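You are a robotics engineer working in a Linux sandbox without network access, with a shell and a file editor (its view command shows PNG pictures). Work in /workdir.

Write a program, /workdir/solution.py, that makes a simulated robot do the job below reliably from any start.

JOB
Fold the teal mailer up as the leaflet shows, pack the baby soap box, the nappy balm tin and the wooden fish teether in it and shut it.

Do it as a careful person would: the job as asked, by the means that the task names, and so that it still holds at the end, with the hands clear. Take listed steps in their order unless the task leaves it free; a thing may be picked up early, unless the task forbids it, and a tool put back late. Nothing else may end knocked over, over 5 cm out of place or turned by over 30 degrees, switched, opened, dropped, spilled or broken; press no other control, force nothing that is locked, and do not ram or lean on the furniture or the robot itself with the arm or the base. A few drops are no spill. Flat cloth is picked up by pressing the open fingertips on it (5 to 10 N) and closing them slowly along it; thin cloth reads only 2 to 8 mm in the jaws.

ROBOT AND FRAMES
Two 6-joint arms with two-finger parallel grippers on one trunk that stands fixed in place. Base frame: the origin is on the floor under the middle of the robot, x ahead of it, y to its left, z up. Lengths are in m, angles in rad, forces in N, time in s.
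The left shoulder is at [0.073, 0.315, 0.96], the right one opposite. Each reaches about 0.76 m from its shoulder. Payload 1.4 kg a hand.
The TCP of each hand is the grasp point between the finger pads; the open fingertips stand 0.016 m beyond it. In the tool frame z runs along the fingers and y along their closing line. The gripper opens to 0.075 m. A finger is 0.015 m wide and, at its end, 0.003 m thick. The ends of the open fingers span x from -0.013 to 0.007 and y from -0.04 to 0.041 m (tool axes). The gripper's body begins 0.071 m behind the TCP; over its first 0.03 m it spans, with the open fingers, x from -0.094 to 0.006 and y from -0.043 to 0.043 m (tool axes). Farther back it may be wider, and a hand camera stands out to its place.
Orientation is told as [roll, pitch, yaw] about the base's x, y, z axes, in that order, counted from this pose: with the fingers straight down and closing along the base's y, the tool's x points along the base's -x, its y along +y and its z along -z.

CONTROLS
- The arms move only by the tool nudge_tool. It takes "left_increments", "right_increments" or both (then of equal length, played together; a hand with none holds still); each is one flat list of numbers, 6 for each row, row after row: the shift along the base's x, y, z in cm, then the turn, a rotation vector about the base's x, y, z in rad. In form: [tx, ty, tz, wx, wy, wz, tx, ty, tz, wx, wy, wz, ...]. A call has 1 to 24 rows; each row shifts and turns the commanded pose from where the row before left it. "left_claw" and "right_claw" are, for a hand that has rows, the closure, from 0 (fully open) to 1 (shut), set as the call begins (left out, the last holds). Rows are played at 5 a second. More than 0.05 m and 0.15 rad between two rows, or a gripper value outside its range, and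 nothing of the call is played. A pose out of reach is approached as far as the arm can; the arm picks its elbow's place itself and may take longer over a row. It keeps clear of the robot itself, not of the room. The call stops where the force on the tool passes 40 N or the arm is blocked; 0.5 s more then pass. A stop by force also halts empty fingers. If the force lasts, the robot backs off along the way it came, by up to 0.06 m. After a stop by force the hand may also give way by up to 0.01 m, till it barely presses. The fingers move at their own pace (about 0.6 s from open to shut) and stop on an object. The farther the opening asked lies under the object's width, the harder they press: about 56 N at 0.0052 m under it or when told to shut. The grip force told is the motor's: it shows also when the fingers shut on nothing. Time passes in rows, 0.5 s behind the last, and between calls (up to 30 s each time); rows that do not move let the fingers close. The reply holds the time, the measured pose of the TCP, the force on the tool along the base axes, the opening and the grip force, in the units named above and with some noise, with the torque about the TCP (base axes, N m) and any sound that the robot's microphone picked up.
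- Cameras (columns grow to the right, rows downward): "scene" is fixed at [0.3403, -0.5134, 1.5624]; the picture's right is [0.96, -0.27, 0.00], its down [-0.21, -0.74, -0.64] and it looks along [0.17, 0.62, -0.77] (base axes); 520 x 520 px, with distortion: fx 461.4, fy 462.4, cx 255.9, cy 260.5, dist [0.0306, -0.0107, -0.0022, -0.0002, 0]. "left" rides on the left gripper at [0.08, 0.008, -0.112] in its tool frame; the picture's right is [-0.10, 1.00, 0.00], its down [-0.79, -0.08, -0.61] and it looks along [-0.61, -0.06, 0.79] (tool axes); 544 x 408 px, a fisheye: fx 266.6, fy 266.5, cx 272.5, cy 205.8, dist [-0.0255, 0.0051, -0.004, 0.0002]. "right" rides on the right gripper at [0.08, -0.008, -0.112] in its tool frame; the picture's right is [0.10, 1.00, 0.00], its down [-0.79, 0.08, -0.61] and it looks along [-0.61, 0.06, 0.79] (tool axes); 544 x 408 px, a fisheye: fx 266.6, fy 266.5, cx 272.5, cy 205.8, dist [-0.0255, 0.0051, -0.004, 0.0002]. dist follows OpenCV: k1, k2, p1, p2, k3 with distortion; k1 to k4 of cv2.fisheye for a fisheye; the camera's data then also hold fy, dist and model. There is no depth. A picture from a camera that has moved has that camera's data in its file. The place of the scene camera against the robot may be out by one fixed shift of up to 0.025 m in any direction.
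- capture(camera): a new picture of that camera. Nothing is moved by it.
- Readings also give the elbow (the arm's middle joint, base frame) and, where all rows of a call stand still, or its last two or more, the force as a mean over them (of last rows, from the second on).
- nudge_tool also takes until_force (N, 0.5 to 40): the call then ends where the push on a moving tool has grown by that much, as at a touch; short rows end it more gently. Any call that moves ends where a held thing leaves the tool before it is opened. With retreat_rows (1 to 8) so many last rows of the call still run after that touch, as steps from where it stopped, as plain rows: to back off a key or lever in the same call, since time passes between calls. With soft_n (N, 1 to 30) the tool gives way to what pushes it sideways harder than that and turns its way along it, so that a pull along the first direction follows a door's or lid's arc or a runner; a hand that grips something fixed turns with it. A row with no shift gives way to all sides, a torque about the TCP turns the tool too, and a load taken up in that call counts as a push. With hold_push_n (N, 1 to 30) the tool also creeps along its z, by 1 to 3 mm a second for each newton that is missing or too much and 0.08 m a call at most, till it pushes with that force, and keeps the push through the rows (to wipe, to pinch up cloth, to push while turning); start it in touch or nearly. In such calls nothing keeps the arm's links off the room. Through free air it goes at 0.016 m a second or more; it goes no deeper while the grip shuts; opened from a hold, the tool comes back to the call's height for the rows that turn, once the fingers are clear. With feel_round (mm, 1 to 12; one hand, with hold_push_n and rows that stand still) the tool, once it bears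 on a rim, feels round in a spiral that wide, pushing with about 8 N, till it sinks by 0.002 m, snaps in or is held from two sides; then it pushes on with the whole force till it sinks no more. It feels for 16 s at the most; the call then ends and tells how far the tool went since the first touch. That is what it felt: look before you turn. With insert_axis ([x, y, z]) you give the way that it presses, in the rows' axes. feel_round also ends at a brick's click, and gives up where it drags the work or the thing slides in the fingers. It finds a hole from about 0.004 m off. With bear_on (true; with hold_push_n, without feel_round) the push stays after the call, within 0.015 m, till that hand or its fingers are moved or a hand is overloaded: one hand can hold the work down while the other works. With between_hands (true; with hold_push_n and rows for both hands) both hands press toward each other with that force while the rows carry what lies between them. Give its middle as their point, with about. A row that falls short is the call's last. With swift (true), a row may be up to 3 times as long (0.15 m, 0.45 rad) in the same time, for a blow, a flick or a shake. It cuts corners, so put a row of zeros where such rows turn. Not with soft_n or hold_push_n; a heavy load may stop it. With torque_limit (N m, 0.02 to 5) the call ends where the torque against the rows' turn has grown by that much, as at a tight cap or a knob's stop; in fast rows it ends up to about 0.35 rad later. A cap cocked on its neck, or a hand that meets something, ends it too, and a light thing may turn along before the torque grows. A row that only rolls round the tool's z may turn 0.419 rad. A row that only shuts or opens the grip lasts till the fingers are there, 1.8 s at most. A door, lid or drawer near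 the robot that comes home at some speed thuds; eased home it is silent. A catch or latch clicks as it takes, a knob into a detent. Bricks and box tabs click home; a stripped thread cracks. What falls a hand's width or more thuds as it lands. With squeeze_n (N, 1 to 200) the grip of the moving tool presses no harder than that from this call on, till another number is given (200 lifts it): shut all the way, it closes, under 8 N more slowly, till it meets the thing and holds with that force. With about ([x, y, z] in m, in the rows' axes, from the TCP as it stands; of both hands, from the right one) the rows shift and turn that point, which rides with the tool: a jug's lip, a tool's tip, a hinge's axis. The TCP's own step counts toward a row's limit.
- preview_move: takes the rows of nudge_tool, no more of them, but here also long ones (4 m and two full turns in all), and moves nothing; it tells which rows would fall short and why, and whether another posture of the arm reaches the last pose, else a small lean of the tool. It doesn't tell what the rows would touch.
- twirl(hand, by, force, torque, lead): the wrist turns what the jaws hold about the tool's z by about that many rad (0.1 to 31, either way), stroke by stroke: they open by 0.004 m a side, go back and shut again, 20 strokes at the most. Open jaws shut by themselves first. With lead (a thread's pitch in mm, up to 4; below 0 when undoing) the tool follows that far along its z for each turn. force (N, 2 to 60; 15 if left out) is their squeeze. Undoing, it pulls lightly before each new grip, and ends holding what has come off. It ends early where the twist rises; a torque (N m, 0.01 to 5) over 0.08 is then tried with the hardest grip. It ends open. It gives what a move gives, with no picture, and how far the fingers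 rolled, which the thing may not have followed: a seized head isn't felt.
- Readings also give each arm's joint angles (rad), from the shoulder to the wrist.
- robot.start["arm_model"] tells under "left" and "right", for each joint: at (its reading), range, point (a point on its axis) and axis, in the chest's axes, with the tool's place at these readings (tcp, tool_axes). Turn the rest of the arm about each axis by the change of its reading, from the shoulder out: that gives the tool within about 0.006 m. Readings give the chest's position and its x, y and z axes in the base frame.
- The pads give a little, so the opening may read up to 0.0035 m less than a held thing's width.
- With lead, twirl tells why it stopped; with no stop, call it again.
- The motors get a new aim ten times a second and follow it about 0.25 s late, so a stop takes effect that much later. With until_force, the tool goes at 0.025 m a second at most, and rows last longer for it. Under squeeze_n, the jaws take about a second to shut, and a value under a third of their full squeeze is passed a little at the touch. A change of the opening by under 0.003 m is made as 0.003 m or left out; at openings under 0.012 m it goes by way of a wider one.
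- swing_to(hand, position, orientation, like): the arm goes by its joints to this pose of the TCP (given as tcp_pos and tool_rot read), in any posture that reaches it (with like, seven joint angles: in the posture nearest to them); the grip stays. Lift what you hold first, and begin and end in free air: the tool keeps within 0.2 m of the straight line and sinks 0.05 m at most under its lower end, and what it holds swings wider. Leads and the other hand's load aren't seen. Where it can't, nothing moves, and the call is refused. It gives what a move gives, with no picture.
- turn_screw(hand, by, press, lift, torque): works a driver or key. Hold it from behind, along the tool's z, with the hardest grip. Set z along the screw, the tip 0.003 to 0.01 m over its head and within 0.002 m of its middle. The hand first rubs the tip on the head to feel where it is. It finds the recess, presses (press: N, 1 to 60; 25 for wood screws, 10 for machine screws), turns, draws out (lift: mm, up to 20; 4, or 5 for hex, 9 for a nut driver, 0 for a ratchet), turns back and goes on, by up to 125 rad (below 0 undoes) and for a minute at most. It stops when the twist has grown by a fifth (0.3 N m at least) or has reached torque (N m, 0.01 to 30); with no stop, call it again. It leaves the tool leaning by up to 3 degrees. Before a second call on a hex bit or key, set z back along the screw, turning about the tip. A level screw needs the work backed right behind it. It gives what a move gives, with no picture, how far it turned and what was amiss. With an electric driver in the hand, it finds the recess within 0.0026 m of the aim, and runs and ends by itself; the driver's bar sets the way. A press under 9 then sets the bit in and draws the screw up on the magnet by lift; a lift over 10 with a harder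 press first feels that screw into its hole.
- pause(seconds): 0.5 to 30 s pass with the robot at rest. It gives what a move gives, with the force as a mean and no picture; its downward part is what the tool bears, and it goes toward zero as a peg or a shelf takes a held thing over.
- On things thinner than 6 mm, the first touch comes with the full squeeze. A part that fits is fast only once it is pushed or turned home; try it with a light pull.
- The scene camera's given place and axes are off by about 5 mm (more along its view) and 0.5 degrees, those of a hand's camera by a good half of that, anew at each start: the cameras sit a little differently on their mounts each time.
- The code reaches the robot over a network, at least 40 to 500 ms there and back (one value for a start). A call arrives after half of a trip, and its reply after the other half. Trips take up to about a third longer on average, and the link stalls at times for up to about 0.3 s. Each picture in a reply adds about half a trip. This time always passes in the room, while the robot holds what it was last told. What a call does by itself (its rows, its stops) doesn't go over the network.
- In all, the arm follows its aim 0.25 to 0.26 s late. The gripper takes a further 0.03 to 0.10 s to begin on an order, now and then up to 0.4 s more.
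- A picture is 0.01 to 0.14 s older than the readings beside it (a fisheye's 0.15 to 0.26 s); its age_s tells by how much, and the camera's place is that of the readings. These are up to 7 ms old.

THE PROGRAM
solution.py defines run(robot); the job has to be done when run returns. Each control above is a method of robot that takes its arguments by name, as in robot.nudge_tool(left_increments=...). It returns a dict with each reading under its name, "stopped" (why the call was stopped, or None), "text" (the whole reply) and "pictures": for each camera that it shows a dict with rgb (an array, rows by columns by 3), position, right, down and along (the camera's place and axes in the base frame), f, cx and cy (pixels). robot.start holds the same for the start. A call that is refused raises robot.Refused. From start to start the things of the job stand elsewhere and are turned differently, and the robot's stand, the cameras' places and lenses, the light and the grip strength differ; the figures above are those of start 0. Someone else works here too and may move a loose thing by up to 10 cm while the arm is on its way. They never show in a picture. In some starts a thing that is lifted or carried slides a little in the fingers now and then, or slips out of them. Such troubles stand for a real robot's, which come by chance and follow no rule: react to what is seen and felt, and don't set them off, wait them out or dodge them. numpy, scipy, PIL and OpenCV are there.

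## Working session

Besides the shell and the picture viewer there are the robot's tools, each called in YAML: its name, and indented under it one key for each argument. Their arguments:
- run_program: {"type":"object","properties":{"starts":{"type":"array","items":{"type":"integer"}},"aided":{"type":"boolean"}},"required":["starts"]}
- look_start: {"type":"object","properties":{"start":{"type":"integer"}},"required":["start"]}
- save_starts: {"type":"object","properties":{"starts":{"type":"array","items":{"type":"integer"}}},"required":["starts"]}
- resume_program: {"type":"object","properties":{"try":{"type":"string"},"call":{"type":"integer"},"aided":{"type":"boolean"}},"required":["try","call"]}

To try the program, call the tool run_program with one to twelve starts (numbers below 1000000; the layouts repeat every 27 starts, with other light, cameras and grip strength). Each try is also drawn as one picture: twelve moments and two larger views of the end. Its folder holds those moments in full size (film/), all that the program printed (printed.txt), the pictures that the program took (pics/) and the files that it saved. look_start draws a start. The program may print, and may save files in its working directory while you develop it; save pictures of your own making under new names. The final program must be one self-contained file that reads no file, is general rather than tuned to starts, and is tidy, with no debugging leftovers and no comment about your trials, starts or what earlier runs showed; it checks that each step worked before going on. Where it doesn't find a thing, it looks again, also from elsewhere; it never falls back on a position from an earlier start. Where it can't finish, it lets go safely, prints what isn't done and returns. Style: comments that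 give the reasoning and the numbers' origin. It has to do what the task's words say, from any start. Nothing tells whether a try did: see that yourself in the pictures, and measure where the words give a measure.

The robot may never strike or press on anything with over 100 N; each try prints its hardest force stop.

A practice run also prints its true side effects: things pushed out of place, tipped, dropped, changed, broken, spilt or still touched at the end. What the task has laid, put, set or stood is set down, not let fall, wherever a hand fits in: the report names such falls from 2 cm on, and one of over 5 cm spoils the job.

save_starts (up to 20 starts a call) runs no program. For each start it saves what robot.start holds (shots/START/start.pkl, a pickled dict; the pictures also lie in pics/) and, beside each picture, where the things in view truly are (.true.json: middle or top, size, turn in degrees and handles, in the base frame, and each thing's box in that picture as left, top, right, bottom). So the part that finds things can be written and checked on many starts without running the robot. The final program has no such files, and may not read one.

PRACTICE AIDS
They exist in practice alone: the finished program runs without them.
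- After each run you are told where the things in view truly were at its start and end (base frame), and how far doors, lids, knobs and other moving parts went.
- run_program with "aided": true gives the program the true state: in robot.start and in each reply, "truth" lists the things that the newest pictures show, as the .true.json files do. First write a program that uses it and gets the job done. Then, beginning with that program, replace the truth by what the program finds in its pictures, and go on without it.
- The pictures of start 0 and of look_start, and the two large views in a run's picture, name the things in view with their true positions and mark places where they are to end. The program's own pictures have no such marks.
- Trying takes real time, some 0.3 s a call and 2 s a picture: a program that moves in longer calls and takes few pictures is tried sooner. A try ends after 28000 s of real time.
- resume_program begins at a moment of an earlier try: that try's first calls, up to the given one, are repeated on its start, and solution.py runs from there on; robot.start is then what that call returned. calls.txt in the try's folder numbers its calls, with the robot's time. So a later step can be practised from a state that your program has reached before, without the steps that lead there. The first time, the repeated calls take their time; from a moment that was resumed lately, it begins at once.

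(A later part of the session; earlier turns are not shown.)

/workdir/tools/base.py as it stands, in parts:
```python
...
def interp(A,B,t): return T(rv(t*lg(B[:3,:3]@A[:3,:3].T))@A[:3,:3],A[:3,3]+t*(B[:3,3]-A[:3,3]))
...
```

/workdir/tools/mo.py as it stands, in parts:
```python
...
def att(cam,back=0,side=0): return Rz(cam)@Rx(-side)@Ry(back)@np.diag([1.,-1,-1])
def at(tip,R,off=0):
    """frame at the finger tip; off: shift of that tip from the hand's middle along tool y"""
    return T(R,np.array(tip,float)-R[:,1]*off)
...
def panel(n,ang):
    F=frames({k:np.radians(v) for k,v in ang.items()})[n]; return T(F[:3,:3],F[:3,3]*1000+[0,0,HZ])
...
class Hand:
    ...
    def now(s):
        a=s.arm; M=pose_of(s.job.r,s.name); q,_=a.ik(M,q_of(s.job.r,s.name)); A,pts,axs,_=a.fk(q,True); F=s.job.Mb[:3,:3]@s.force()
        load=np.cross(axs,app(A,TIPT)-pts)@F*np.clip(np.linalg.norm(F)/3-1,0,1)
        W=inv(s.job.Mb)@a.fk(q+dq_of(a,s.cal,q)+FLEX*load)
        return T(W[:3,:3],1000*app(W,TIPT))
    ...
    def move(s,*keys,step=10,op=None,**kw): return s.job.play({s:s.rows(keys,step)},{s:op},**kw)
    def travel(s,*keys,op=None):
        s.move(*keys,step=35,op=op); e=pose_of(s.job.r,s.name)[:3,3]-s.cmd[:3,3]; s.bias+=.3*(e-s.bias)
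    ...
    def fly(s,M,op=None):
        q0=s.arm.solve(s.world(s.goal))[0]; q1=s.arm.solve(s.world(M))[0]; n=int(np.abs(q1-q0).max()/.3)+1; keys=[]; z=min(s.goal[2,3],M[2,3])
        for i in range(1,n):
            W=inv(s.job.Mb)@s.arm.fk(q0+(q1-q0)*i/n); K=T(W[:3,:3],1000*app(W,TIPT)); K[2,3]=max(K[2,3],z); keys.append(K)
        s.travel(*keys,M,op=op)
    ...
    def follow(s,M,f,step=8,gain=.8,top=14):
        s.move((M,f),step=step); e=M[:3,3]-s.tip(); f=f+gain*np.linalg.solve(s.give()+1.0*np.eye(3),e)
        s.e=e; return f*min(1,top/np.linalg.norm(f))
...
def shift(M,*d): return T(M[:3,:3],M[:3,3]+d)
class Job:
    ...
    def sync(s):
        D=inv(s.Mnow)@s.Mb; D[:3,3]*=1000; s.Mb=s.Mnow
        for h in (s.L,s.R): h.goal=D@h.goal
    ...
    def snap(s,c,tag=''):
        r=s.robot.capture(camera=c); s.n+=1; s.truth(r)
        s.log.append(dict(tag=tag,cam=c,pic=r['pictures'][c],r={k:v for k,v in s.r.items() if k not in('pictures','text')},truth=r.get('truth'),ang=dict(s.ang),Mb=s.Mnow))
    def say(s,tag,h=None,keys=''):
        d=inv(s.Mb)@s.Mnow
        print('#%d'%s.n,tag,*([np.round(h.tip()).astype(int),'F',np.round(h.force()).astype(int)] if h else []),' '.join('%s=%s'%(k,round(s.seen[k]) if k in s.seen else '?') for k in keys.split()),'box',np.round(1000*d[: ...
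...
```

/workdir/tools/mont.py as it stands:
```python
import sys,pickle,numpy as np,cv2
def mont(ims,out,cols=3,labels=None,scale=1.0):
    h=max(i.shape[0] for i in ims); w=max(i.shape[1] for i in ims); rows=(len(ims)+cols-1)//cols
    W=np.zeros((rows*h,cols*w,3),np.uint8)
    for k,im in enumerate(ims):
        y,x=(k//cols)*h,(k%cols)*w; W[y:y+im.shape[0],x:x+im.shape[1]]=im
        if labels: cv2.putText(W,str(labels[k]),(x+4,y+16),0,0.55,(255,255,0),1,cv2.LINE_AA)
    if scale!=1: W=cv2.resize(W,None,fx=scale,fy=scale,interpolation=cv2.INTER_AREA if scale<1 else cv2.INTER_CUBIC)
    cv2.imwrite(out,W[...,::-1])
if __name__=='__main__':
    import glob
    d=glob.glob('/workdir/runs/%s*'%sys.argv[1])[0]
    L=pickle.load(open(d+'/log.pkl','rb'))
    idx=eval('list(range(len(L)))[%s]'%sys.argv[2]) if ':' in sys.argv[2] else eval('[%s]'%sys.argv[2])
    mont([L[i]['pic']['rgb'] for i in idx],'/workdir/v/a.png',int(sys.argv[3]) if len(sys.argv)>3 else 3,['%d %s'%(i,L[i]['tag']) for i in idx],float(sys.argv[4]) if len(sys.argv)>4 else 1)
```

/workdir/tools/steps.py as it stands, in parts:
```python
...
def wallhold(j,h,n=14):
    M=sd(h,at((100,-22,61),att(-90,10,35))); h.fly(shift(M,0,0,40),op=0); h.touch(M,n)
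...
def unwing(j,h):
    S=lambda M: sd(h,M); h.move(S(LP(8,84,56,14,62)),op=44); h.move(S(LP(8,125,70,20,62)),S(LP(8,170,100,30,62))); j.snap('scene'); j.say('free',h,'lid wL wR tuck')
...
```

```bash
cd /workdir; cat tools/geo.py; cat runs/073_start9/solution.py; tail -40 runs/075_start9/printed.txt; ls runs/075_start9
```

```text
"""offline clearance model: hand + wrist against the mailer's panels, all in the box frame, mm"""
from dev import *
from scipy.optimize import minimize
ST=pickle.load(open('/workdir/shots/9/start.pkl','rb')); ARM={h:Arm(ST,h) for h in('left','right')}
def seg(a,b,st=5):
    a,b=np.array(a,float),np.array(b,float); n=max(1,int(np.linalg.norm(b-a)/st)); return [a+(b-a)*i/n for i in range(n+1)]
OUT=[(5,16.5),(-1,16.5),(-4,13.6),(-14,3),(-25,-9.5),(-42,-28),(-64,-40),(-82,-47),(-94,-53),(-94,-62),(5,-62),(5,16.5)]
def hand_pts(op,h):
    P=[];L=[]
    fl=[p for a,b in zip(OUT,OUT[1:]) for p in seg(a,b,4)]+[np.array([x,z]) for x in range(-80,5,10) for z in range(-55,10,10) if x>np.interp(z,[-53,-47,-40,-28,-9.5,3,13.6],[-94,-82,-64,-42,-25,-14,-4])]
    for s in(1,-1):
        for x,z in fl:
            for t in (0,2+.29*(16.5-z)): P.append((x,s*(op/2+t),z)); L.append('f%+d'%s)
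    for x in np.linspace(-94,6,9):
        for y in np.linspace(-43,43,8):
            for z in np.linspace(-101,-62,4):
                if x in(-94,6) or abs(y)==43 or z in(-101,-62): P.append((x,y,z)); L.append('body')
    for z in range(-110,-200,-15):
        for a in np.arange(0,6.28,.5): P.append((-44+31*np.cos(a),31*np.sin(a),z)); L.append('cyl')
    cy=8 if h=='left' else -8
    for d in np.ndindex(3,3,3): P.append(np.array([80,cy,-112])+15*(np.array(d)-1)); L.append('cam')
    for p in seg((-10,0,-125),(70,cy,-125),10): P.append(p); L.append('cam')
    return np.array(P,float),np.array(L)
_HP={}
def poly_d(P,q):
    a=q;b=np.roll(q,-1,0);e=b-a; d=P[:,None,:2]-a; t=np.clip((d*e).sum(-1)/(e*e).sum(-1),0,1)
    m=np.linalg.norm(d-t[...,None]*e,axis=-1).min(1); cr=e[:,0]*d[...,1]-e[:,1]*d[...,0]
    ins=(cr>=0).all(1)|(cr<=0).all(1)
    return np.hypot(np.where(ins,0,m),P[:,2])-1.4
def MB(x=.40,y=0,yaw=-90): return T(rz(np.radians(yaw)),[x,y,.7415])
def tool_pose(tip,R,op=0,fin=0):
    t=np.array([2,fin*(op/2+1),16.5]); return T(R,np.array(tip,float)-R@t)
def ik(h,M,Mb):
    W=Mb@T(M[:3,:3],M[:3,3]/1000); a=ARM[h]; d=W[:2,3]-a.pt[0][:2]; best=None
    for r in (0,1.3,-1.3):
        q,e=a.ik(W,[np.sign(a.ax[0][2])*np.arctan2(d[1],d[0]),.6,1.4,.6,1.57,r],it=25)
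        if best is None or e<best[1]: best=(q,e)
        if e<1e-4: break
    q,e=best; mg=np.minimum(q-a.rng[:,0],a.rng[:,1]-q); return q,e,mg
def cloud(h,M,op,Mb=None,q=None):
    if (op,h) not in _HP: _HP[op,h]=hand_pts(op,h)
    P,L=_HP[op,h]; P=app(M,P); r=np.zeros(len(P))
    if q is not None:
        pts=app(inv(Mb),ARM[h].fk(q,True)[1])*1000
        X=np.array(seg(pts[2],pts[3],20)+seg(pts[3],pts[4],15)+seg(pts[4],pts[5],15)); P=np.r_[P,X]; L=np.r_[L,['arm']*len(X)]; r=np.r_[r,np.full(len(X),36.)]
    return P,L,r
def clear(h,M,op,ang,Mb=None,q=None,show=15):
    P,L,r=cloud(h,M,op,Mb,q); F=frames({k:np.radians(v) for k,v in ang.items()}); out={}
    for n,f in F.items():
        if abs(f[2,3])<1e-6 and f[2,2]>.9999: continue
        g=f.copy(); g[:3,3]*=1000; d=poly_d(app(inv(g),P),PAN[n]['pts']*1000)-r; i=d.argmin()
        if d[i]<show: out[n]=(round(d[i]),L[i],round(np.linalg.norm(P[i]-app(M,[2,0,16.5]))))
    far=np.linalg.norm(P-app(M,[2,0,16.5]),axis=1)>op/2+25; z=P[:,2]-r; i=np.where(far,z,1e9).argmin()
    if z[i]<show: out['table']=(round(z[i]),L[i],0)
    return out
def check(tag,h,tip,o,ang={},op=0,fin=0,Mb=MB(),show=15):
    R=ori(*o) if len(o)==3 and np.ndim(o)==1 else o
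    M=tool_pose(tip,R,op,fin); q,e,mg=ik(h,M,Mb); c=clear(h,M,op,ang,Mb,q,show)
    print('%-8s'%tag,h[0],np.round(tip).astype(int),o if np.ndim(o)==1 else '','UNREACH %.3f'%e if e>1e-3 else '','mg %.2f(j%d)'%(mg.min(),mg.argmin()),' '.join('%s:%d(%s%d)'%(k,*v) for k,v in c.items()))
    return cloud(h,M,op,Mb,q)
def gap(a,b):
    from scipy.spatial.distance import cdist
    d=cdist(a[0],b[0])-a[2][:,None]-b[2]; i,j=np.unravel_index(d.argmin(),d.shape); return round(d[i,j]),a[1][i],b[1][j]
def on(n,u,v,ang,off=0):
    f=frames({k:np.radians(x) for k,x in ang.items()})[n]; return app(f,np.array([u,v,off])/1000)*1000
from mo import att,at,panel,mirror,shift,Rx,Ry,Rz
def chk(tag,h,M,ang={},op=0,Mb=MB(.41),show=15):
    M=T(M[:3,:3],M[:3,3]-M[:3,:3]@[2,0,16.5]-[0,0,1.4]); q,e,mg=ik(h,M,Mb); c=clear(h,M,op,ang,Mb,q,show)
    print('%-10s'%tag,h[0],np.round(app(M,[2,0,16.5])+[0,0,1.4]).astype(int),'UNREACH %.3f'%e if e>1e-3 else '',np.round(q,1),'mg %.2f'%mg.min(),' '.join('%s:%d(%s%d)'%(k,*v) for k,v in c.items()))
    return cloud(h,M,op,Mb,q)
import sys; sys.path.insert(0,'/workdir/tools')
from steps import *
@guarded
def run(j,L,R):
    j.snap('scene'); j.sync(); K='lid wL wR tuck'
    def see(tag,h=R): j.snap('scene'); j.say(tag,h,K)
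    wallhold(j,L); A=att(-20,55,0)
    H=lambda lid,u,n: at(app(LF(lid),(u,122,n)),A)
    R.fly(shift(H(-28,130,0),0,0,20),op=56); R.move(H(-28,66,0)); see('fork')
    R.move(H(-10,66,14),H(8,66,18),step=8); see('pushed')
    R.move(LP(8,68,122,8,55),op=20); R.move(LP(8,68,122,0,55)); R.grip(0); print(j.r['right_opening']); see('pinch')
    L.move(shift(L.goal,-20,0,30)); see('Lfree'); j.sync()
    wing(j,L,True)
    R.grip(30); R.back(45); see('Rfree'); j.sync()
    wing(j,R,False); unwing(j,R)
state 519.1_0.4453_0.0602_0.8696_0.4131_-0.2138_0.9065.pkl 0.0007 519.4
#6 60 [ 19  23 192] F [1 6 8] lid=6 wL=172 wR=82 tuck=18 box [ 1 -7] -3
#8 130 [ 13  40 168] F [ 3 -1 13] lid=7 wL=172 wR=82 tuck=52 box [ 1 -7] -3
#10 off [ 20   2 213] F [ 0 -3 -1] lid=4 wL=172 wR=82 tuck=24 box [  2 -11] -3
#14 free [-170   12  152] F [ 1  0 -1] lid=-3 wL=104 wR=82 tuck=24 box [  2 -10] -2
#17 in [-63  19 115] F [-2 -3  1] lid=-3 wL=104 wR=82 tuck=24 box [0 0] 0
#19 hook [-99  19 114] F [ 3  1 -2] lid=-5 wL=71 wR=82 tuck=24 box [0 0] 0
#21 hook [-109   19  114] F [ 2  1 -2] lid=-5 wL=61 wR=82 tuck=24 box [-1  0] 0
#23 out [-69 -40 130] F [ 2  2 -1] lid=-6 wL=84 wR=82 tuck=24 box [-1  0] 0
  touch [-97.9 -22.2  62.3] [-98.6 -21.9  61.4] [-3.  0. 14.]
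#31 hold [120 -15 219] F [-1  0  1] lid=-6 wL=84 wR=82 tuck=24 box [-1  0] 0
#34 straddle [ 24  44 139] F [0 2 5] lid=-9 wL=84 wR=82 tuck=34 box [0 0] 0
#37 l10 [ 23  13 136] F [-1  3  2] lid=4 wL=84 wR=82 tuck=30 box [0 0] 0
#39 l25 [ 22   1 130] F [-1  3  2] lid=12 wL=84 wR=82 tuck=24 box [0 0] 0
#41 l40 [ 22 -12 118] F [0 3 1] lid=25 wL=84 wR=82 tuck=24 box [0 0] 0
#43 l50 [ 19  -8 112] F [-1  5  4] lid=26 wL=84 wR=82 tuck=24 box [0 0] 0
calls 45 {'F': 90, 'B': 91, 'lid': 26, 'tuck': 24, 'eFR': 90, 'eBR': 90, 'oR': 90, 'tR': 92, 'iR': 87, 'wR': 82, 'eFL': 90, 'eBL': 90, 'oL': 90, 'tL': 86, 'iL': 93, 'wL': 85}
calls.txt
film
film.png
log.pkl
pics
printed.txt
solution.py
trace.pkl
```

View /workdir/runs/075_start9/film.png

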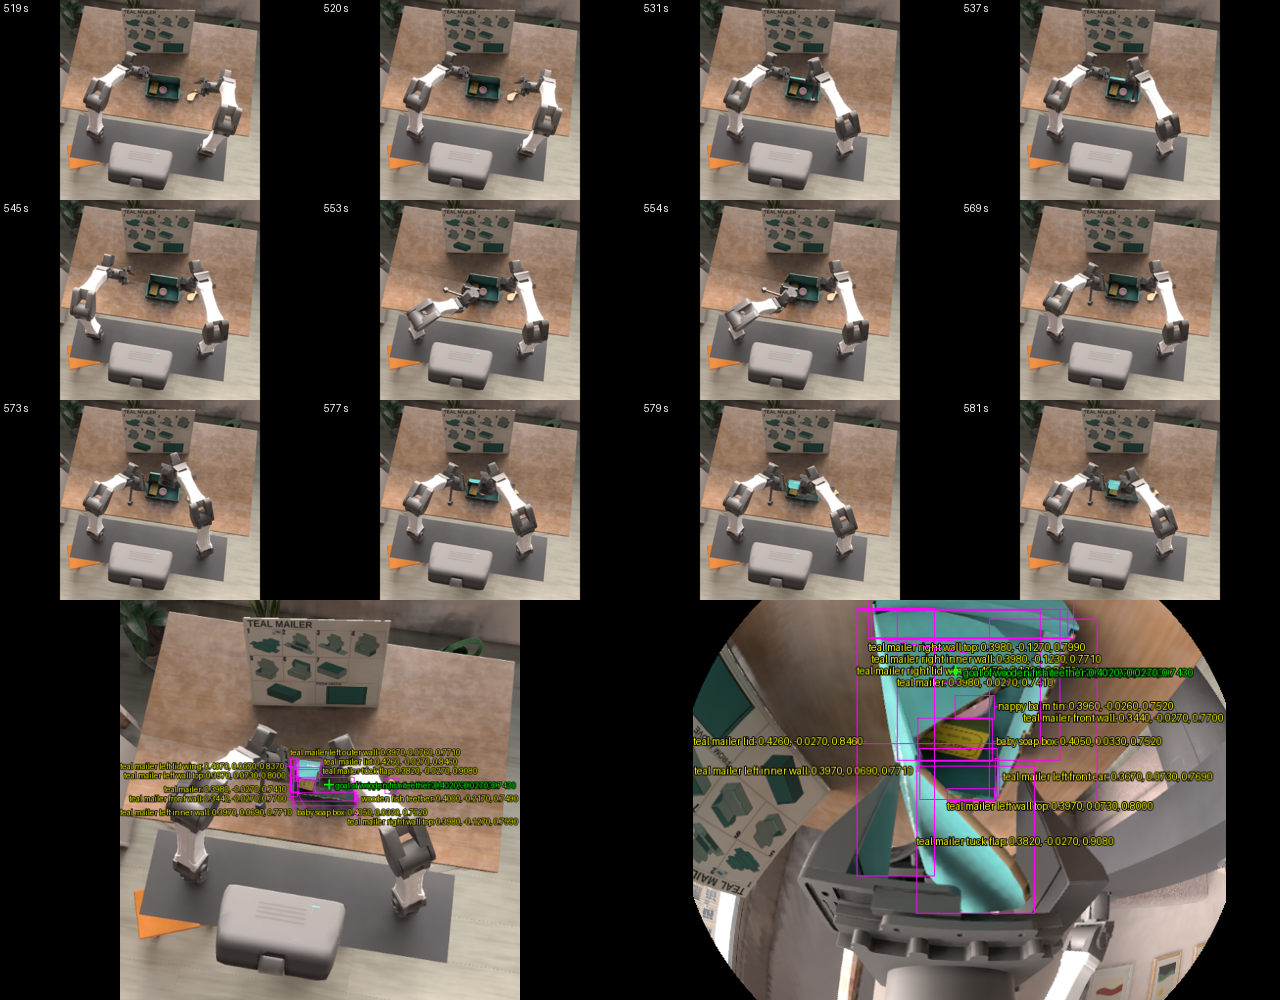

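```bash
cd /workdir; python3 tools/mont.py 075 ":" 4 0.8; python3 - <<'E'
import pickle,json
L=pickle.load(open('runs/075_start9/log.pkl','rb'))
for t in L[0]['truth']: print(t)
E
```

```text
{'name': 'teal mailer', 'centre': [0.408, -0.026, 0.741], 'size': [0.206, 0.108, 0.003], 'yaw': -88.0, 'tilt': 0, 'foot_top_z': [0.74, 0.743]}
{'name': 'baby soap box', 'centre': [0.414, 0.034, 0.752], 'size': [0.075, 0.048, 0.019], 'yaw': -5.0, 'tilt': 0, 'foot_top_z': [0.743, 0.762]}
{'name': 'teal mailer inside', 'top': [0.412, -0.026, 0.743], 'size': [0.162, 0.081], 'yaw': -88.0}
{'name': 'nappy balm tin', 'centre': [0.407, -0.025, 0.752], 'size': [0.05, 0.05, 0.019], 'yaw': -7.0, 'tilt': 0, 'foot_top_z': [0.743, 0.762]}
{'name': 'wooden fish teether', 'centre': [0.4, -0.217, 0.749], 'size': [0.088, 0.046, 0.018], 'yaw': 140.0, 'tilt': 180, 'foot_top_z': [0.74, 0.758]}
{'name': 'teal mailer left lid wing', 'centre': [0.449, 0.046, 0.852], 'handles': [[0.446, 0.027, 0.862]], 'moves': 'turns', 'axis': [-0.11, 0.0, 0.99], 'pivot': [0.452, 0.068, 0.85], 'now': 172.0, 'shut_open': [90.0, 0.0]}
{'name': 'teal mailer left wall top', 'centre': [0.404, 0.074, 0.8], 'moves': 'turns', 'axis': [1.0, 0.03, 0.0], 'pivot': [0.404, 0.078, 0.799], 'now': 86.2, 'shut_open': [90.0, 0.0]}
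{'name': 'teal mailer lid', 'centre': [0.455, -0.024, 0.852], 'moves': 'turns', 'axis': [0.03, -1.0, 0.0], 'pivot': [0.461, -0.024, 0.799], 'now': 5.1, 'shut_open': [90.0, 0.0]}
{'name': 'teal mailer left inner wall', 'centre': [0.405, 0.07, 0.771], 'handles': [[0.405, 0.07, 0.751]], 'moves': 'turns', 'axis': [1.0, 0.03, 0.0], 'pivot': [0.405, 0.071, 0.8], 'now': 93.1, 'shut_open': [90.0, 0.0]}
{'name': 'teal mailer left outer wall', 'centre': [0.404, 0.077, 0.771], 'moves': 'turns', 'axis': [1.0, 0.03, 0.0], 'pivot': [0.404, 0.077, 0.741], 'now': 89.5, 'shut_open': [90.0, 0.0]}
{'name': 'teal mailer right lid wing', 'centre': [0.437, -0.12, 0.85], 'handles': [[0.416, -0.123, 0.859]], 'moves': 'turns', 'axis': [0.11, 0.0, -0.99], 'pivot': [0.458, -0.116, 0.85], 'now': 82.3, 'shut_open': [90.0, 0.0]}
{'name': 'teal mailer tuck flap', 'centre': [0.446, -0.025, 0.929], 'handles': [[0.443, -0.025, 0.946]], 'moves': 'turns', 'axis': [0.03, -1.0, 0.0], 'pivot': [0.449, -0.025, 0.903], 'now': 0.8, 'shut_open': [90.0, 0.0]}
{'name': 'teal mailer left front ear', 'centre': [0.374, 0.073, 0.769], 'handles': [[0.392, 0.074, 0.766]], 'moves': 'turns', 'axis': [0.01, 0.0, -1.0], 'pivot': [0.35, 0.072, 0.771], 'now': 89.5, 'shut_open': [90.0, 0.0]}
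{'name': 'teal mailer back wall', 'centre': [0.461, -0.024, 0.771], 'moves': 'turns', 'axis': [0.03, -1.0, 0.0], 'pivot': [0.462, -0.024, 0.741], 'now': 91.3, 'shut_open': [90.0, 0.0]}
{'name': 'teal mailer right wall top', 'centre': [0.411, -0.126, 0.799], 'moves': 'turns', 'axis': [-1.0, -0.03, 0.0], 'pivot': [0.411, -0.13, 0.799], 'now': 92.5, 'shut_open': [90.0, 0.0]}
{'name': 'teal mailer right outer wall', 'centre': [0.411, -0.13, 0.771], 'moves': 'turns', 'axis': [-1.0, -0.03, 0.0], 'pivot': [0.411, -0.129, 0.741], 'now': 89.5, 'shut_open': [90.0, 0.0]}
```

View /workdir/v/a.png

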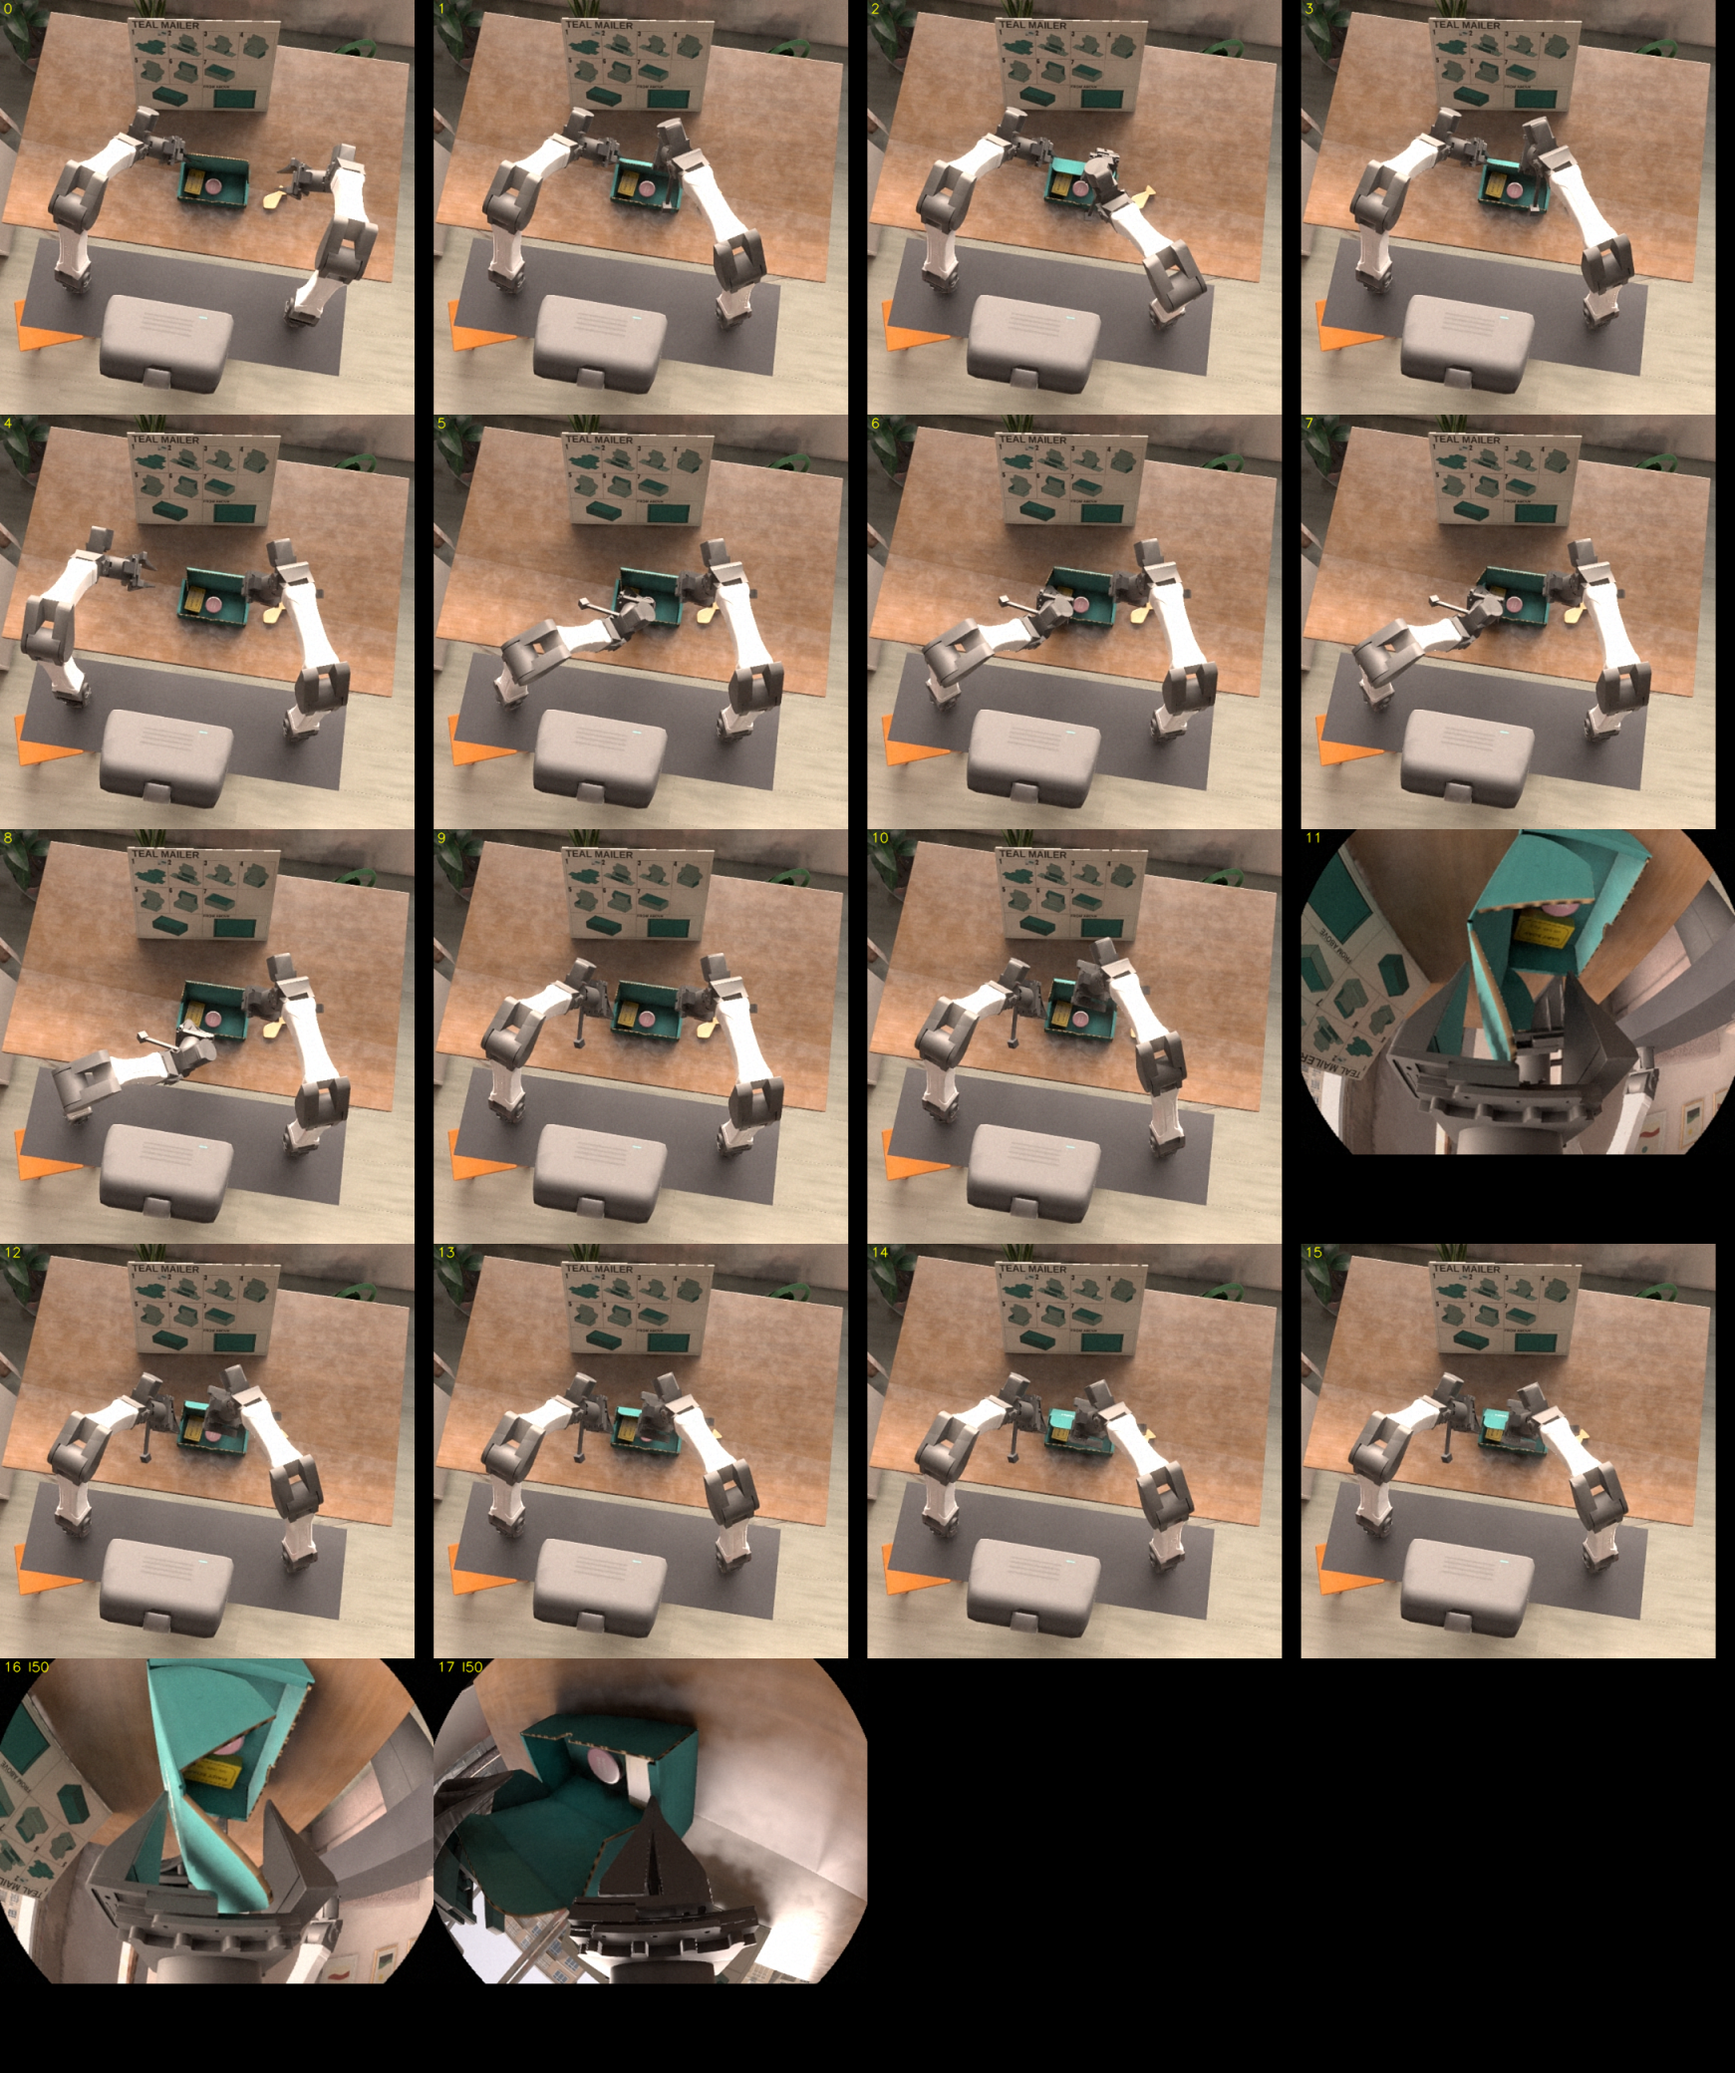

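```bash
cd /workdir; cat >> tools/steps.py <<'E'
def TQ(lid,t,a=42,u=25):
    """finger tip on the tuck's back"""
    return at(app(panel('tuck',dict(B=89,lid=lid,tuck=t)),(u,216.6+a,-3)),att(0,25,np.interp(lid+t,[0,60,130,185],[12,-5,-25,-35])))
def lead(j,h,path,normal,f,tag,K,tol=5,top=10):
    """closed loop along path; the force is kept in the panel's axes"""
    for M,N in zip(path,normal):
        for _ in range(3):
            f=N.T@h.follow(M,N@f,top=top)
            if np.linalg.norm(h.e)<tol: break
        j.snap('scene'); j.say('%s e=%s f=%s'%(tag,np.round(h.e),np.round(f,1)),h,K)
    return f
def TN(lid,t): return panel('tuck',dict(B=89,lid=lid,tuck=t))[:3,:3]
E
cat > solution.py <<'E'
import sys; sys.path.insert(0,'/workdir/tools')
from steps import *
@guarded
def run(j,L,R):
    j.snap('scene'); j.sync(); K='lid wL wR tuck'
    def see(tag,h=R): j.snap('scene'); j.say(tag,h,K)
    R.travel(shift(R.goal,0,0,70),op=0); R.fly(shift(TQ(8,-30),0,0,45)); R.move(TQ(8,-30,44))
    ts=(0,15,30,50,70,90,110,130,145)
    lead(j,R,[TQ(8,t,44) for t in ts],[TN(8,t) for t in ts],np.array([0,0,2.]),'t',K)
    R.move(TQ(8,110),TQ(8,70),shift(TQ(8,50),0,-10,25)); see('off'); R.travel(at((120,-30,220),att(0,25,0)))
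    unwing(j,L); j.sync(); A=att(180,10,50)
    L.fly(at((-60,-40,135),A),op=0); L.move(at((-60,20,115),A)); see('in',L)
    for u in (-100,-110): L.move(at((u,20,115),A)); see('hook',L)
    L.move(at((-75,15,115),A),at((-70,-40,130),A)); see('out',L)
    wallhold(j,L); see('hold'); j.sync()
E
grep -n "" runs/075_start9/calls.txt | sed -n '384,392p'
```

```text
384:384 516.2 s nudge_tool
385:385 519.1 s nudge_tool
386:386 519.4 s capture
387:387 519.8 s capture
388:388 521.4 s nudge_tool
389:389 525.6 s nudge_tool
390:390 527.4 s nudge_tool
391:391 530.7 s nudge_tool
392:392 531.0 s capture
```

resume_program:
  try: "073_start9"
  call: 386
  aided: true

```text
start 9: the program ran to its end; ended at 523 s after 5 calls; force stops 0; side effects: gift mailer lid is still touched; gift mailer left dust is still touched; wooden fish teether was let fall 4 cm into its place; picture: runs/076_start9/film.png
truly, at the start (base frame, m): teal mailer middle [0.333, 0.003, 0.741], turned -91.0 degrees; baby soap box middle [0.469, 0.451, 0.749], turned 64.0 degrees; teal mailer inside top [0.337, 0.003, 0.743], turned -91.0 degrees; nappy balm tin middle [0.491, 0.267, 0.749], turned -99.0 degrees; wooden fish teether middle [0.286, -0.413, 0.749], turned 152.0 degrees; teal mailer right outer wall middle [0.33, -0.13, 0.741], turned to -0.0 degrees (shut 90.0, open 0.0); teal mailer right wall top middle [0.329, -0.162, 0.741], turned to 0.0 degrees (shut 90.0, open 0.0); teal mailer right front ear middle [0.249, -0.119, 0.741], turned to -0.0 degrees (shut 90.0, open 0.0); teal mailer right back ear middle [0.412, -0.123, 0.741], turned to 0.0 degrees (shut 90.0, open 0.0); teal mailer right inner wall middle [0.329, -0.194, 0.741], turned to 0.0 degrees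 (shut 90.0, open 0.0); teal mailer front wall middle [0.25, 0.005, 0.741], turned to 0.0 degrees (shut 90.0, open 0.0); teal mailer back wall middle [0.416, 0.001, 0.741], turned to -0.0 degrees (shut 90.0, open 0.0); teal mailer left wall top middle [0.337, 0.167, 0.741], turned to 0.0 degrees (shut 90.0, open 0.0); teal mailer left outer wall middle [0.336, 0.135, 0.741], turned to -0.0 degrees (shut 90.0, open 0.0); teal mailer left front ear middle [0.254, 0.128, 0.741], turned to -0.0 degrees (shut 90.0, open 0.0); teal mailer left inner wall middle [0.338, 0.199, 0.741], turned to 0.0 degrees (shut 90.0, open 0.0)
truly, at the end (base frame, m): teal mailer middle [0.408, -0.026, 0.741], turned -88.0 degrees; baby soap box middle [0.414, 0.034, 0.752], turned -5.0 degrees; teal mailer inside top [0.412, -0.026, 0.743], turned -88.0 degrees; nappy balm tin middle [0.407, -0.025, 0.752], turned -7.0 degrees; wooden fish teether middle [0.4, -0.217, 0.749], turned 140.0 degrees; teal mailer left lid wing middle [0.449, 0.046, 0.852], turned to 172.0 degrees (shut 90.0, open 0.0); teal mailer left wall top middle [0.404, 0.074, 0.8], turned to 86.2 degrees (shut 90.0, open 0.0); teal mailer lid middle [0.455, -0.024, 0.852], turned to 5.1 degrees (shut 90.0, open 0.0); teal mailer left inner wall middle [0.405, 0.07, 0.771], turned to 93.1 degrees (shut 90.0, open 0.0); teal mailer left outer wall middle [0.404, 0.077, 0.771], turned to 89.5 degrees (shut 90.0, open 0.0); teal mailer tuck flap middle [0.446, -0.025, 0.929], turned to 0.8 degrees (shut 90.0, open 0.0); teal mailer left front ear middle [0.374, 0.073, 0.769], turned to 89.5 degrees (shut 90.0, open 0.0); teal mailer back wall middle [0.461, -0.024, 0.771], turned to 91.3 degrees (shut 90.0, open 0.0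); teal mailer right lid wing middle [0.437, -0.12, 0.85], turned to 82.3 degrees (shut 90.0, open 0.0); teal mailer front wall middle [0.354, -0.028, 0.77], turned to 89.5 degrees (shut 90.0, open 0.0); teal mailer right wall top middle [0.411, -0.126, 0.799], turned to 92.5 degrees (shut 90.0, open 0.0)
truly, parts that move: teal mailer right outer wall turns from 90 (shut) to 0 (open) degrees: -0 at the start, -0 to 89.5 on the way, 89.5 at the end; teal mailer right wall top turns from 90 (shut) to 0 (open) degrees: 0 at the start, 0 to 92.5 on the way, 92.5 at the end; teal mailer right front ear turns from 90 (shut) to 0 (open) degrees: -0 at the start, -0 to -0 on the way, -0 at the end; teal mailer right back ear turns from 90 (shut) to 0 (open) degrees: 0 at the start, 0 to 0 on the way, 0 at the end; teal mailer right inner wall turns from 90 (shut) to 0 (open) degrees: 0 at the start, 0 to 0 on the way, 0 at the end; teal mailer front wall turns from 90 (shut) to 0 (open) degrees: 0 at the start, 0 to 89.5 on the way, 89.5 at the end; teal mailer back wall turns from 90 (shut) to 0 (open) degrees: -0 at the start, -0 to 91.3 on the way, 91.3 at the end; teal mailer left wall top turns from 90 (shut) to 0 (open) degrees: 0 at the start, 0 to 86.2 on the way, 86.2 at the end
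state 519.1_0.4453_0.0602_0.8696_0.4131_-0.2138_0.9065.pkl 0.0007 519.4
  unreachable right [ 80.  45. 232.] [ 0.28  0.8   0.71  1.65  0.91 -1.32] -0.115
ABORT at [('solution.py', 7)]
calls 5 {'F': 90, 'B': 91, 'lid': 5, 'eFR': 90, 'eBR': 90, 'oR': 90, 'tR': 92, 'iR': 87, 'wR': 82, 'eFL': 90, 'eBL': 90, 'oL': 90, 'tL': 86, 'iL': 93, 'wL': 172}
```

```bash
cd /workdir; sed -i 's/\[0,60,130,185\],\[12,-5,-25,-35\]/[0,60,130,185],[-3,-8,-25,-35]/' tools/steps.py; sed -i 's/R.fly(shift(TQ(8,-30),0,0,45))/R.fly(shift(TQ(8,-30),0,0,30))/' solution.py
```

```text
(no output)
```

resume_program:
  try: "073_start9"
  call: 386
  aided: true

```text
start 9: the program ran to its end; ended at 587 s after 60 calls; force stops 0; side effects: gift mailer left roll is still touched; wooden fish teether was let fall 4 cm into its place; picture: runs/077_start9/film.png
truly, at the start (base frame, m): teal mailer middle [0.333, 0.003, 0.741], turned -91.0 degrees; baby soap box middle [0.469, 0.451, 0.749], turned 64.0 degrees; teal mailer inside top [0.337, 0.003, 0.743], turned -91.0 degrees; nappy balm tin middle [0.491, 0.267, 0.749], turned -99.0 degrees; wooden fish teether middle [0.286, -0.413, 0.749], turned 152.0 degrees; teal mailer right outer wall middle [0.33, -0.13, 0.741], turned to -0.0 degrees (shut 90.0, open 0.0); teal mailer right wall top middle [0.329, -0.162, 0.741], turned to 0.0 degrees (shut 90.0, open 0.0); teal mailer right front ear middle [0.249, -0.119, 0.741], turned to -0.0 degrees (shut 90.0, open 0.0); teal mailer right back ear middle [0.412, -0.123, 0.741], turned to 0.0 degrees (shut 90.0, open 0.0); teal mailer right inner wall middle [0.329, -0.194, 0.741], turned to 0.0 degrees (shut 90.0, open 0.0); teal mailer front wall middle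 [0.25, 0.005, 0.741], turned to 0.0 degrees (shut 90.0, open 0.0); teal mailer back wall middle [0.416, 0.001, 0.741], turned to -0.0 degrees (shut 90.0, open 0.0); teal mailer left wall top middle [0.337, 0.167, 0.741], turned to 0.0 degrees (shut 90.0, open 0.0); teal mailer left outer wall middle [0.336, 0.135, 0.741], turned to -0.0 degrees (shut 90.0, open 0.0); teal mailer left front ear middle [0.254, 0.128, 0.741], turned to -0.0 degrees (shut 90.0, open 0.0); teal mailer left inner wall middle [0.338, 0.199, 0.741], turned to 0.0 degrees (shut 90.0, open 0.0)
truly, at the end (base frame, m): teal mailer middle [0.397, -0.03, 0.741], turned -90.0 degrees; baby soap box middle [0.404, 0.03, 0.752], turned -6.0 degrees; teal mailer inside top [0.401, -0.03, 0.743], turned -90.0 degrees; nappy balm tin middle [0.395, -0.03, 0.752], turned -9.0 degrees; wooden fish teether middle [0.4, -0.217, 0.749], turned 140.0 degrees; teal mailer left wall top middle [0.397, 0.07, 0.8], turned to 86.1 degrees (shut 90.0, open 0.0); teal mailer left outer wall middle [0.397, 0.073, 0.771], turned to 90.3 degrees (shut 90.0, open 0.0); teal mailer left inner wall middle [0.397, 0.066, 0.771], turned to 93.2 degrees (shut 90.0, open 0.0); teal mailer left lid wing middle [0.432, 0.065, 0.854], turned to 84.0 degrees (shut 90.0, open 0.0); teal mailer front wall middle [0.342, -0.03, 0.77], turned to 89.6 degrees (shut 90.0, open 0.0); teal mailer right lid wing middle [0.432, -0.125, 0.854], turned to 82.1 degrees (shut 90.0, open 0.0); teal mailer lid middle [0.453, -0.03, 0.852], turned to -4.2 degrees (shut 90.0, open 0.0); teal mailer back wall middle [0.45, -0.03, 0.771], turned to 90.6 degrees (shut 90.0, open 0.0); teal mailer tuck flap middle [0.446, -0.03, 0.927], turned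 to 27.1 degrees (shut 90.0, open 0.0); teal mailer right wall top middle [0.396, -0.13, 0.799], turned to 92.4 degrees (shut 90.0, open 0.0); teal mailer right outer wall middle [0.396, -0.133, 0.771], turned to 89.5 degrees (shut 90.0, open 0.0)
truly, parts that move: teal mailer right outer wall turns from 90 (shut) to 0 (open) degrees: -0 at the start, -0 to 89.5 on the way, 89.5 at the end; teal mailer right wall top turns from 90 (shut) to 0 (open) degrees: 0 at the start, 0 to 92.5 on the way, 92.4 at the end; teal mailer right front ear turns from 90 (shut) to 0 (open) degrees: -0 at the start, -0 to -0 on the way, -0 at the end; teal mailer right back ear turns from 90 (shut) to 0 (open) degrees: 0 at the start, 0 to 0 on the way, 0 at the end; teal mailer right inner wall turns from 90 (shut) to 0 (open) degrees: 0 at the start, 0 to 86.9 on the way, 86.9 at the end; teal mailer front wall turns from 90 (shut) to 0 (open) degrees: 0 at the start, 0 to 89.6 on the way, 89.6 at the end; teal mailer back wall turns from 90 (shut) to 0 (open) degrees: -0 at the start, -0 to 91.3 on the way, 90.6 at the end; teal mailer left wall top turns from 90 (shut) to 0 (open) degrees: 0 at the start, 0 to 86.2 on the way, 86.1 at the end
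state 519.1_0.4453_0.0602_0.8696_0.4131_-0.2138_0.9065.pkl 0.0007 519.4
#6 t e=[1. 1. 1.] f=[0.1 0.2 1.9] [ 24  39 207] F [-1  8  1] lid=5 wL=172 wR=82 tuck=4 box [ 0 -1] 0
#8 t e=[-1. -1.  2.] f=[0.  0.9 1.8] [ 26  29 203] F [ 2 -2 -2] lid=6 wL=172 wR=82 tuck=7 box [ 1 -3] -1
#12 t e=[-1. -2. -0.] f=[-1.   0.1  5.1] [ 26  20 200] F [2 0 2] lid=6 wL=172 wR=82 tuck=12 box [ 0 -4] -2
#16 t e=[ 3. -7. -3.] f=[-0.5  2.6  9.1] [ 22  14 193] F [-1  9  6] lid=8 wL=172 wR=82 tuck=22 box [ 0 -7] -4
#20 t e=[  5. -11.  -8.] f=[0.2 3.2 9.5] [ 20  11 184] F [-1  6 12] lid=8 wL=172 wR=82 tuck=40 box [ 0 -7] -4
#24 t e=[  5. -21. -13.] f=[0.  6.4 7.7] [ 20  19 174] F [ 0  5 11] lid=8 wL=172 wR=82 tuck=40 box [ 0 -7] -4
#28 t e=[  6. -27. -21.] f=[-0.5  8.5  5.3] [ 19  29 167] F [ 2  7 12] lid=8 wL=172 wR=82 tuck=39 box [ 0 -8] -4
#32 t e=[  5. -23. -23.] f=[-0.9  9.   4.3] [ 20  33 156] F [ 4  0 18] lid=8 wL=172 wR=82 tuck=46 box [ 0 -8] -4
#36 t e=[  8. -24. -28.] f=[-0.8  9.5  3. ] [ 17  43 153] F [ 2  0 21] lid=7 wL=172 wR=82 tuck=52 box [ 0 -8] -4
#38 off [ 25  -1 215] F [ 1 -3 -1] lid=4 wL=172 wR=82 tuck=27 box [  3 -13] -3
#42 free [-172   13  154] F [ 1 -1 -1] lid=-3 wL=104 wR=82 tuck=27 box [  3 -12] -2
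#45 in [-62  19 114] F [-1 -2  1] lid=-3 wL=104 wR=82 tuck=27 box [0 0] 0
#47 hook [-99  19 114] F [ 2  1 -2] lid=-3 wL=71 wR=82 tuck=27 box [0 0] 0
#49 hook [-109   20  114] F [ 3  1 -1] lid=-3 wL=60 wR=82 tuck=27 box [-2  0] 0
#51 out [-68 -39 130] F [ 2  1 -2] lid=-4 wL=84 wR=82 tuck=27 box [-2  0] 0
  touch [-94.7 -21.2  62.4] [-95.2 -20.   62.3] [ 0.  3. 12.]
#60 hold [118 -13 221] F [0 0 0] lid=-4 wL=84 wR=82 tuck=27 box [1 1] 0
calls 60 {'F': 90, 'B': 91, 'lid': -4, 'tuck': 27, 'eFR': 90, 'eBR': 90, 'oR': 90, 'tR': 92, 'iR': 87, 'wR': 82, 'eFL': 90, 'eBL': 90, 'oL': 90, 'tL': 86, 'iL': 93, 'wL': 84}
```

```bash
cd /workdir; cat > solution.py <<'E'
import sys; sys.path.insert(0,'/workdir/tools')
from steps import *
@guarded
def run(j,L,R):
    j.snap('scene'); j.sync(); K='lid wL wR tuck'
    j.snap('left'); j.snap('right'); j.say('L',L,K); j.say('R',R,K); print(L.now())
    R.travel(at((60,-60,200),att(-90,0,0))); R.travel(at((0,20,230),att(-90,25,0))); j.snap('right')
E
```

```text
(no output)
```

resume_program:
  try: "077_start9"
  call: 405
  aided: true

```text
start 9: the program ran to its end; ended at 546 s after 6 calls; force stops 0; side effects: gift mailer lid is still touched; gift mailer left dust is still touched; wooden fish teether was let fall 4 cm into its place; picture: runs/078_start9/film.png
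truly, at the start (base frame, m): teal mailer middle [0.333, 0.003, 0.741], turned -91.0 degrees; baby soap box middle [0.469, 0.451, 0.749], turned 64.0 degrees; teal mailer inside top [0.337, 0.003, 0.743], turned -91.0 degrees; nappy balm tin middle [0.491, 0.267, 0.749], turned -99.0 degrees; wooden fish teether middle [0.286, -0.413, 0.749], turned 152.0 degrees; teal mailer right outer wall middle [0.33, -0.13, 0.741], turned to -0.0 degrees (shut 90.0, open 0.0); teal mailer right wall top middle [0.329, -0.162, 0.741], turned to 0.0 degrees (shut 90.0, open 0.0); teal mailer right front ear middle [0.249, -0.119, 0.741], turned to -0.0 degrees (shut 90.0, open 0.0); teal mailer right back ear middle [0.412, -0.123, 0.741], turned to 0.0 degrees (shut 90.0, open 0.0); teal mailer right inner wall middle [0.329, -0.194, 0.741], turned to 0.0 degrees (shut 90.0, open 0.0); teal mailer front wall middle [0.25, 0.005, 0.741], turned to 0.0 degrees (shut 90.0, open 0.0); teal mailer back wall middle [0.416, 0.001, 0.741], turned to -0.0 degrees (shut 90.0, open 0.0); teal mailer left wall top middle [0.337, 0.167, 0.741], turned to 0.0 degrees (shut 90.0, open 0.0); teal mailer left outer wall middle [0.336, 0.135, 0.741], turned to -0.0 degrees (shut 90.0, open 0.0); teal mailer left front ear middle [0.254, 0.128, 0.741], turned to -0.0 degrees (shut 90.0, open 0.0); teal mailer left inner wall middle [0.338, 0.199, 0.741], turned to 0.0 degrees (shut 90.0, open 0.0)
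truly, at the end (base frame, m): teal mailer middle [0.397, -0.028, 0.741], turned -90.0 degrees; baby soap box middle [0.405, 0.031, 0.752], turned -6.0 degrees; teal mailer inside top [0.401, -0.028, 0.743], turned -90.0 degrees; nappy balm tin middle [0.395, -0.028, 0.752], turned -9.0 degrees; wooden fish teether middle [0.4, -0.217, 0.749], turned 140.0 degrees; teal mailer left lid wing middle [0.442, 0.043, 0.852], turned to 172.0 degrees (shut 90.0, open 0.0); teal mailer tuck flap middle [0.428, -0.028, 0.927], turned to 20.7 degrees (shut 90.0, open 0.0); teal mailer left wall top middle [0.397, 0.072, 0.8], turned to 86.2 degrees (shut 90.0, open 0.0); teal mailer lid middle [0.444, -0.028, 0.852], turned to 4.5 degrees (shut 90.0, open 0.0); teal mailer left inner wall middle [0.397, 0.068, 0.771], turned to 93.1 degrees (shut 90.0, open 0.0); teal mailer left outer wall middle [0.397, 0.076, 0.771], turned to 89.5 degrees (shut 90.0, open 0.0); teal mailer back wall middle [0.45, -0.028, 0.771], turned to 91.0 degrees (shut 90.0, open 0.0); teal mailer front wall middle [0.342, -0.028, 0.77], turned to 89.5 degrees (shut 90.0, open 0.0); teal mailer right lid wing middle [0.423, -0.123, 0.85], turned to 82.2 degrees (shut 90.0, open 0.0); teal mailer right wall top middle [0.396, -0.128, 0.799], turned to 92.5 degrees (shut 90.0, open 0.0); teal mailer right inner wall middle [0.396, -0.124, 0.771], turned to 86.8 degrees (shut 90.0, open 0.0)
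truly, parts that move: teal mailer right outer wall turns from 90 (shut) to 0 (open) degrees: -0 at the start, -0 to 89.5 on the way, 89.5 at the end; teal mailer right wall top turns from 90 (shut) to 0 (open) degrees: 0 at the start, 0 to 92.5 on the way, 92.5 at the end; teal mailer right front ear turns from 90 (shut) to 0 (open) degrees: -0 at the start, -0 to -0 on the way, -0 at the end; teal mailer right back ear turns from 90 (shut) to 0 (open) degrees: 0 at the start, 0 to 0 on the way, 0 at the end; teal mailer right inner wall turns from 90 (shut) to 0 (open) degrees: 0 at the start, 0 to 86.8 on the way, 86.8 at the end; teal mailer front wall turns from 90 (shut) to 0 (open) degrees: 0 at the start, 0 to 89.5 on the way, 89.5 at the end; teal mailer back wall turns from 90 (shut) to 0 (open) degrees: -0 at the start, -0 to 91.3 on the way, 91 at the end; teal mailer left wall top turns from 90 (shut) to 0 (open) degrees: 0 at the start, 0 to 86.2 on the way, 86.2 at the end
state 538.8_0.4417_0.0587_0.8688_0.4087_-0.0503_0.9394.pkl 0.0002 538.8
#3 L [-73  43 113] F [ 0 -4  0] lid=8 wL=172 wR=82 tuck=40 box [0 0] 0
#3 R [ 20  19 183] F [ 0  6 11] lid=8 wL=172 wR=82 tuck=40 box [0 0] 0
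[[ -0.4502   0.026    0.8925 -72.8274]
 [  0.1306   0.9907   0.0371  42.9234]
 [ -0.8833   0.1333  -0.4495 112.7443]
 [  0.       0.       0.       1.    ]]
calls 6 {'F': 90, 'B': 91, 'lid': 4, 'tuck': 21, 'eFR': 90, 'eBR': 90, 'oR': 90, 'tR': 92, 'iR': 87, 'wR': 82, 'eFL': 90, 'eBL': 90, 'oL': 90, 'tL': 86, 'iL': 93, 'wL': 172}
```

```bash
cd /workdir; python3 tools/mont.py 078 "1,2,3" 3 1.1
```

```text
(no output)
```

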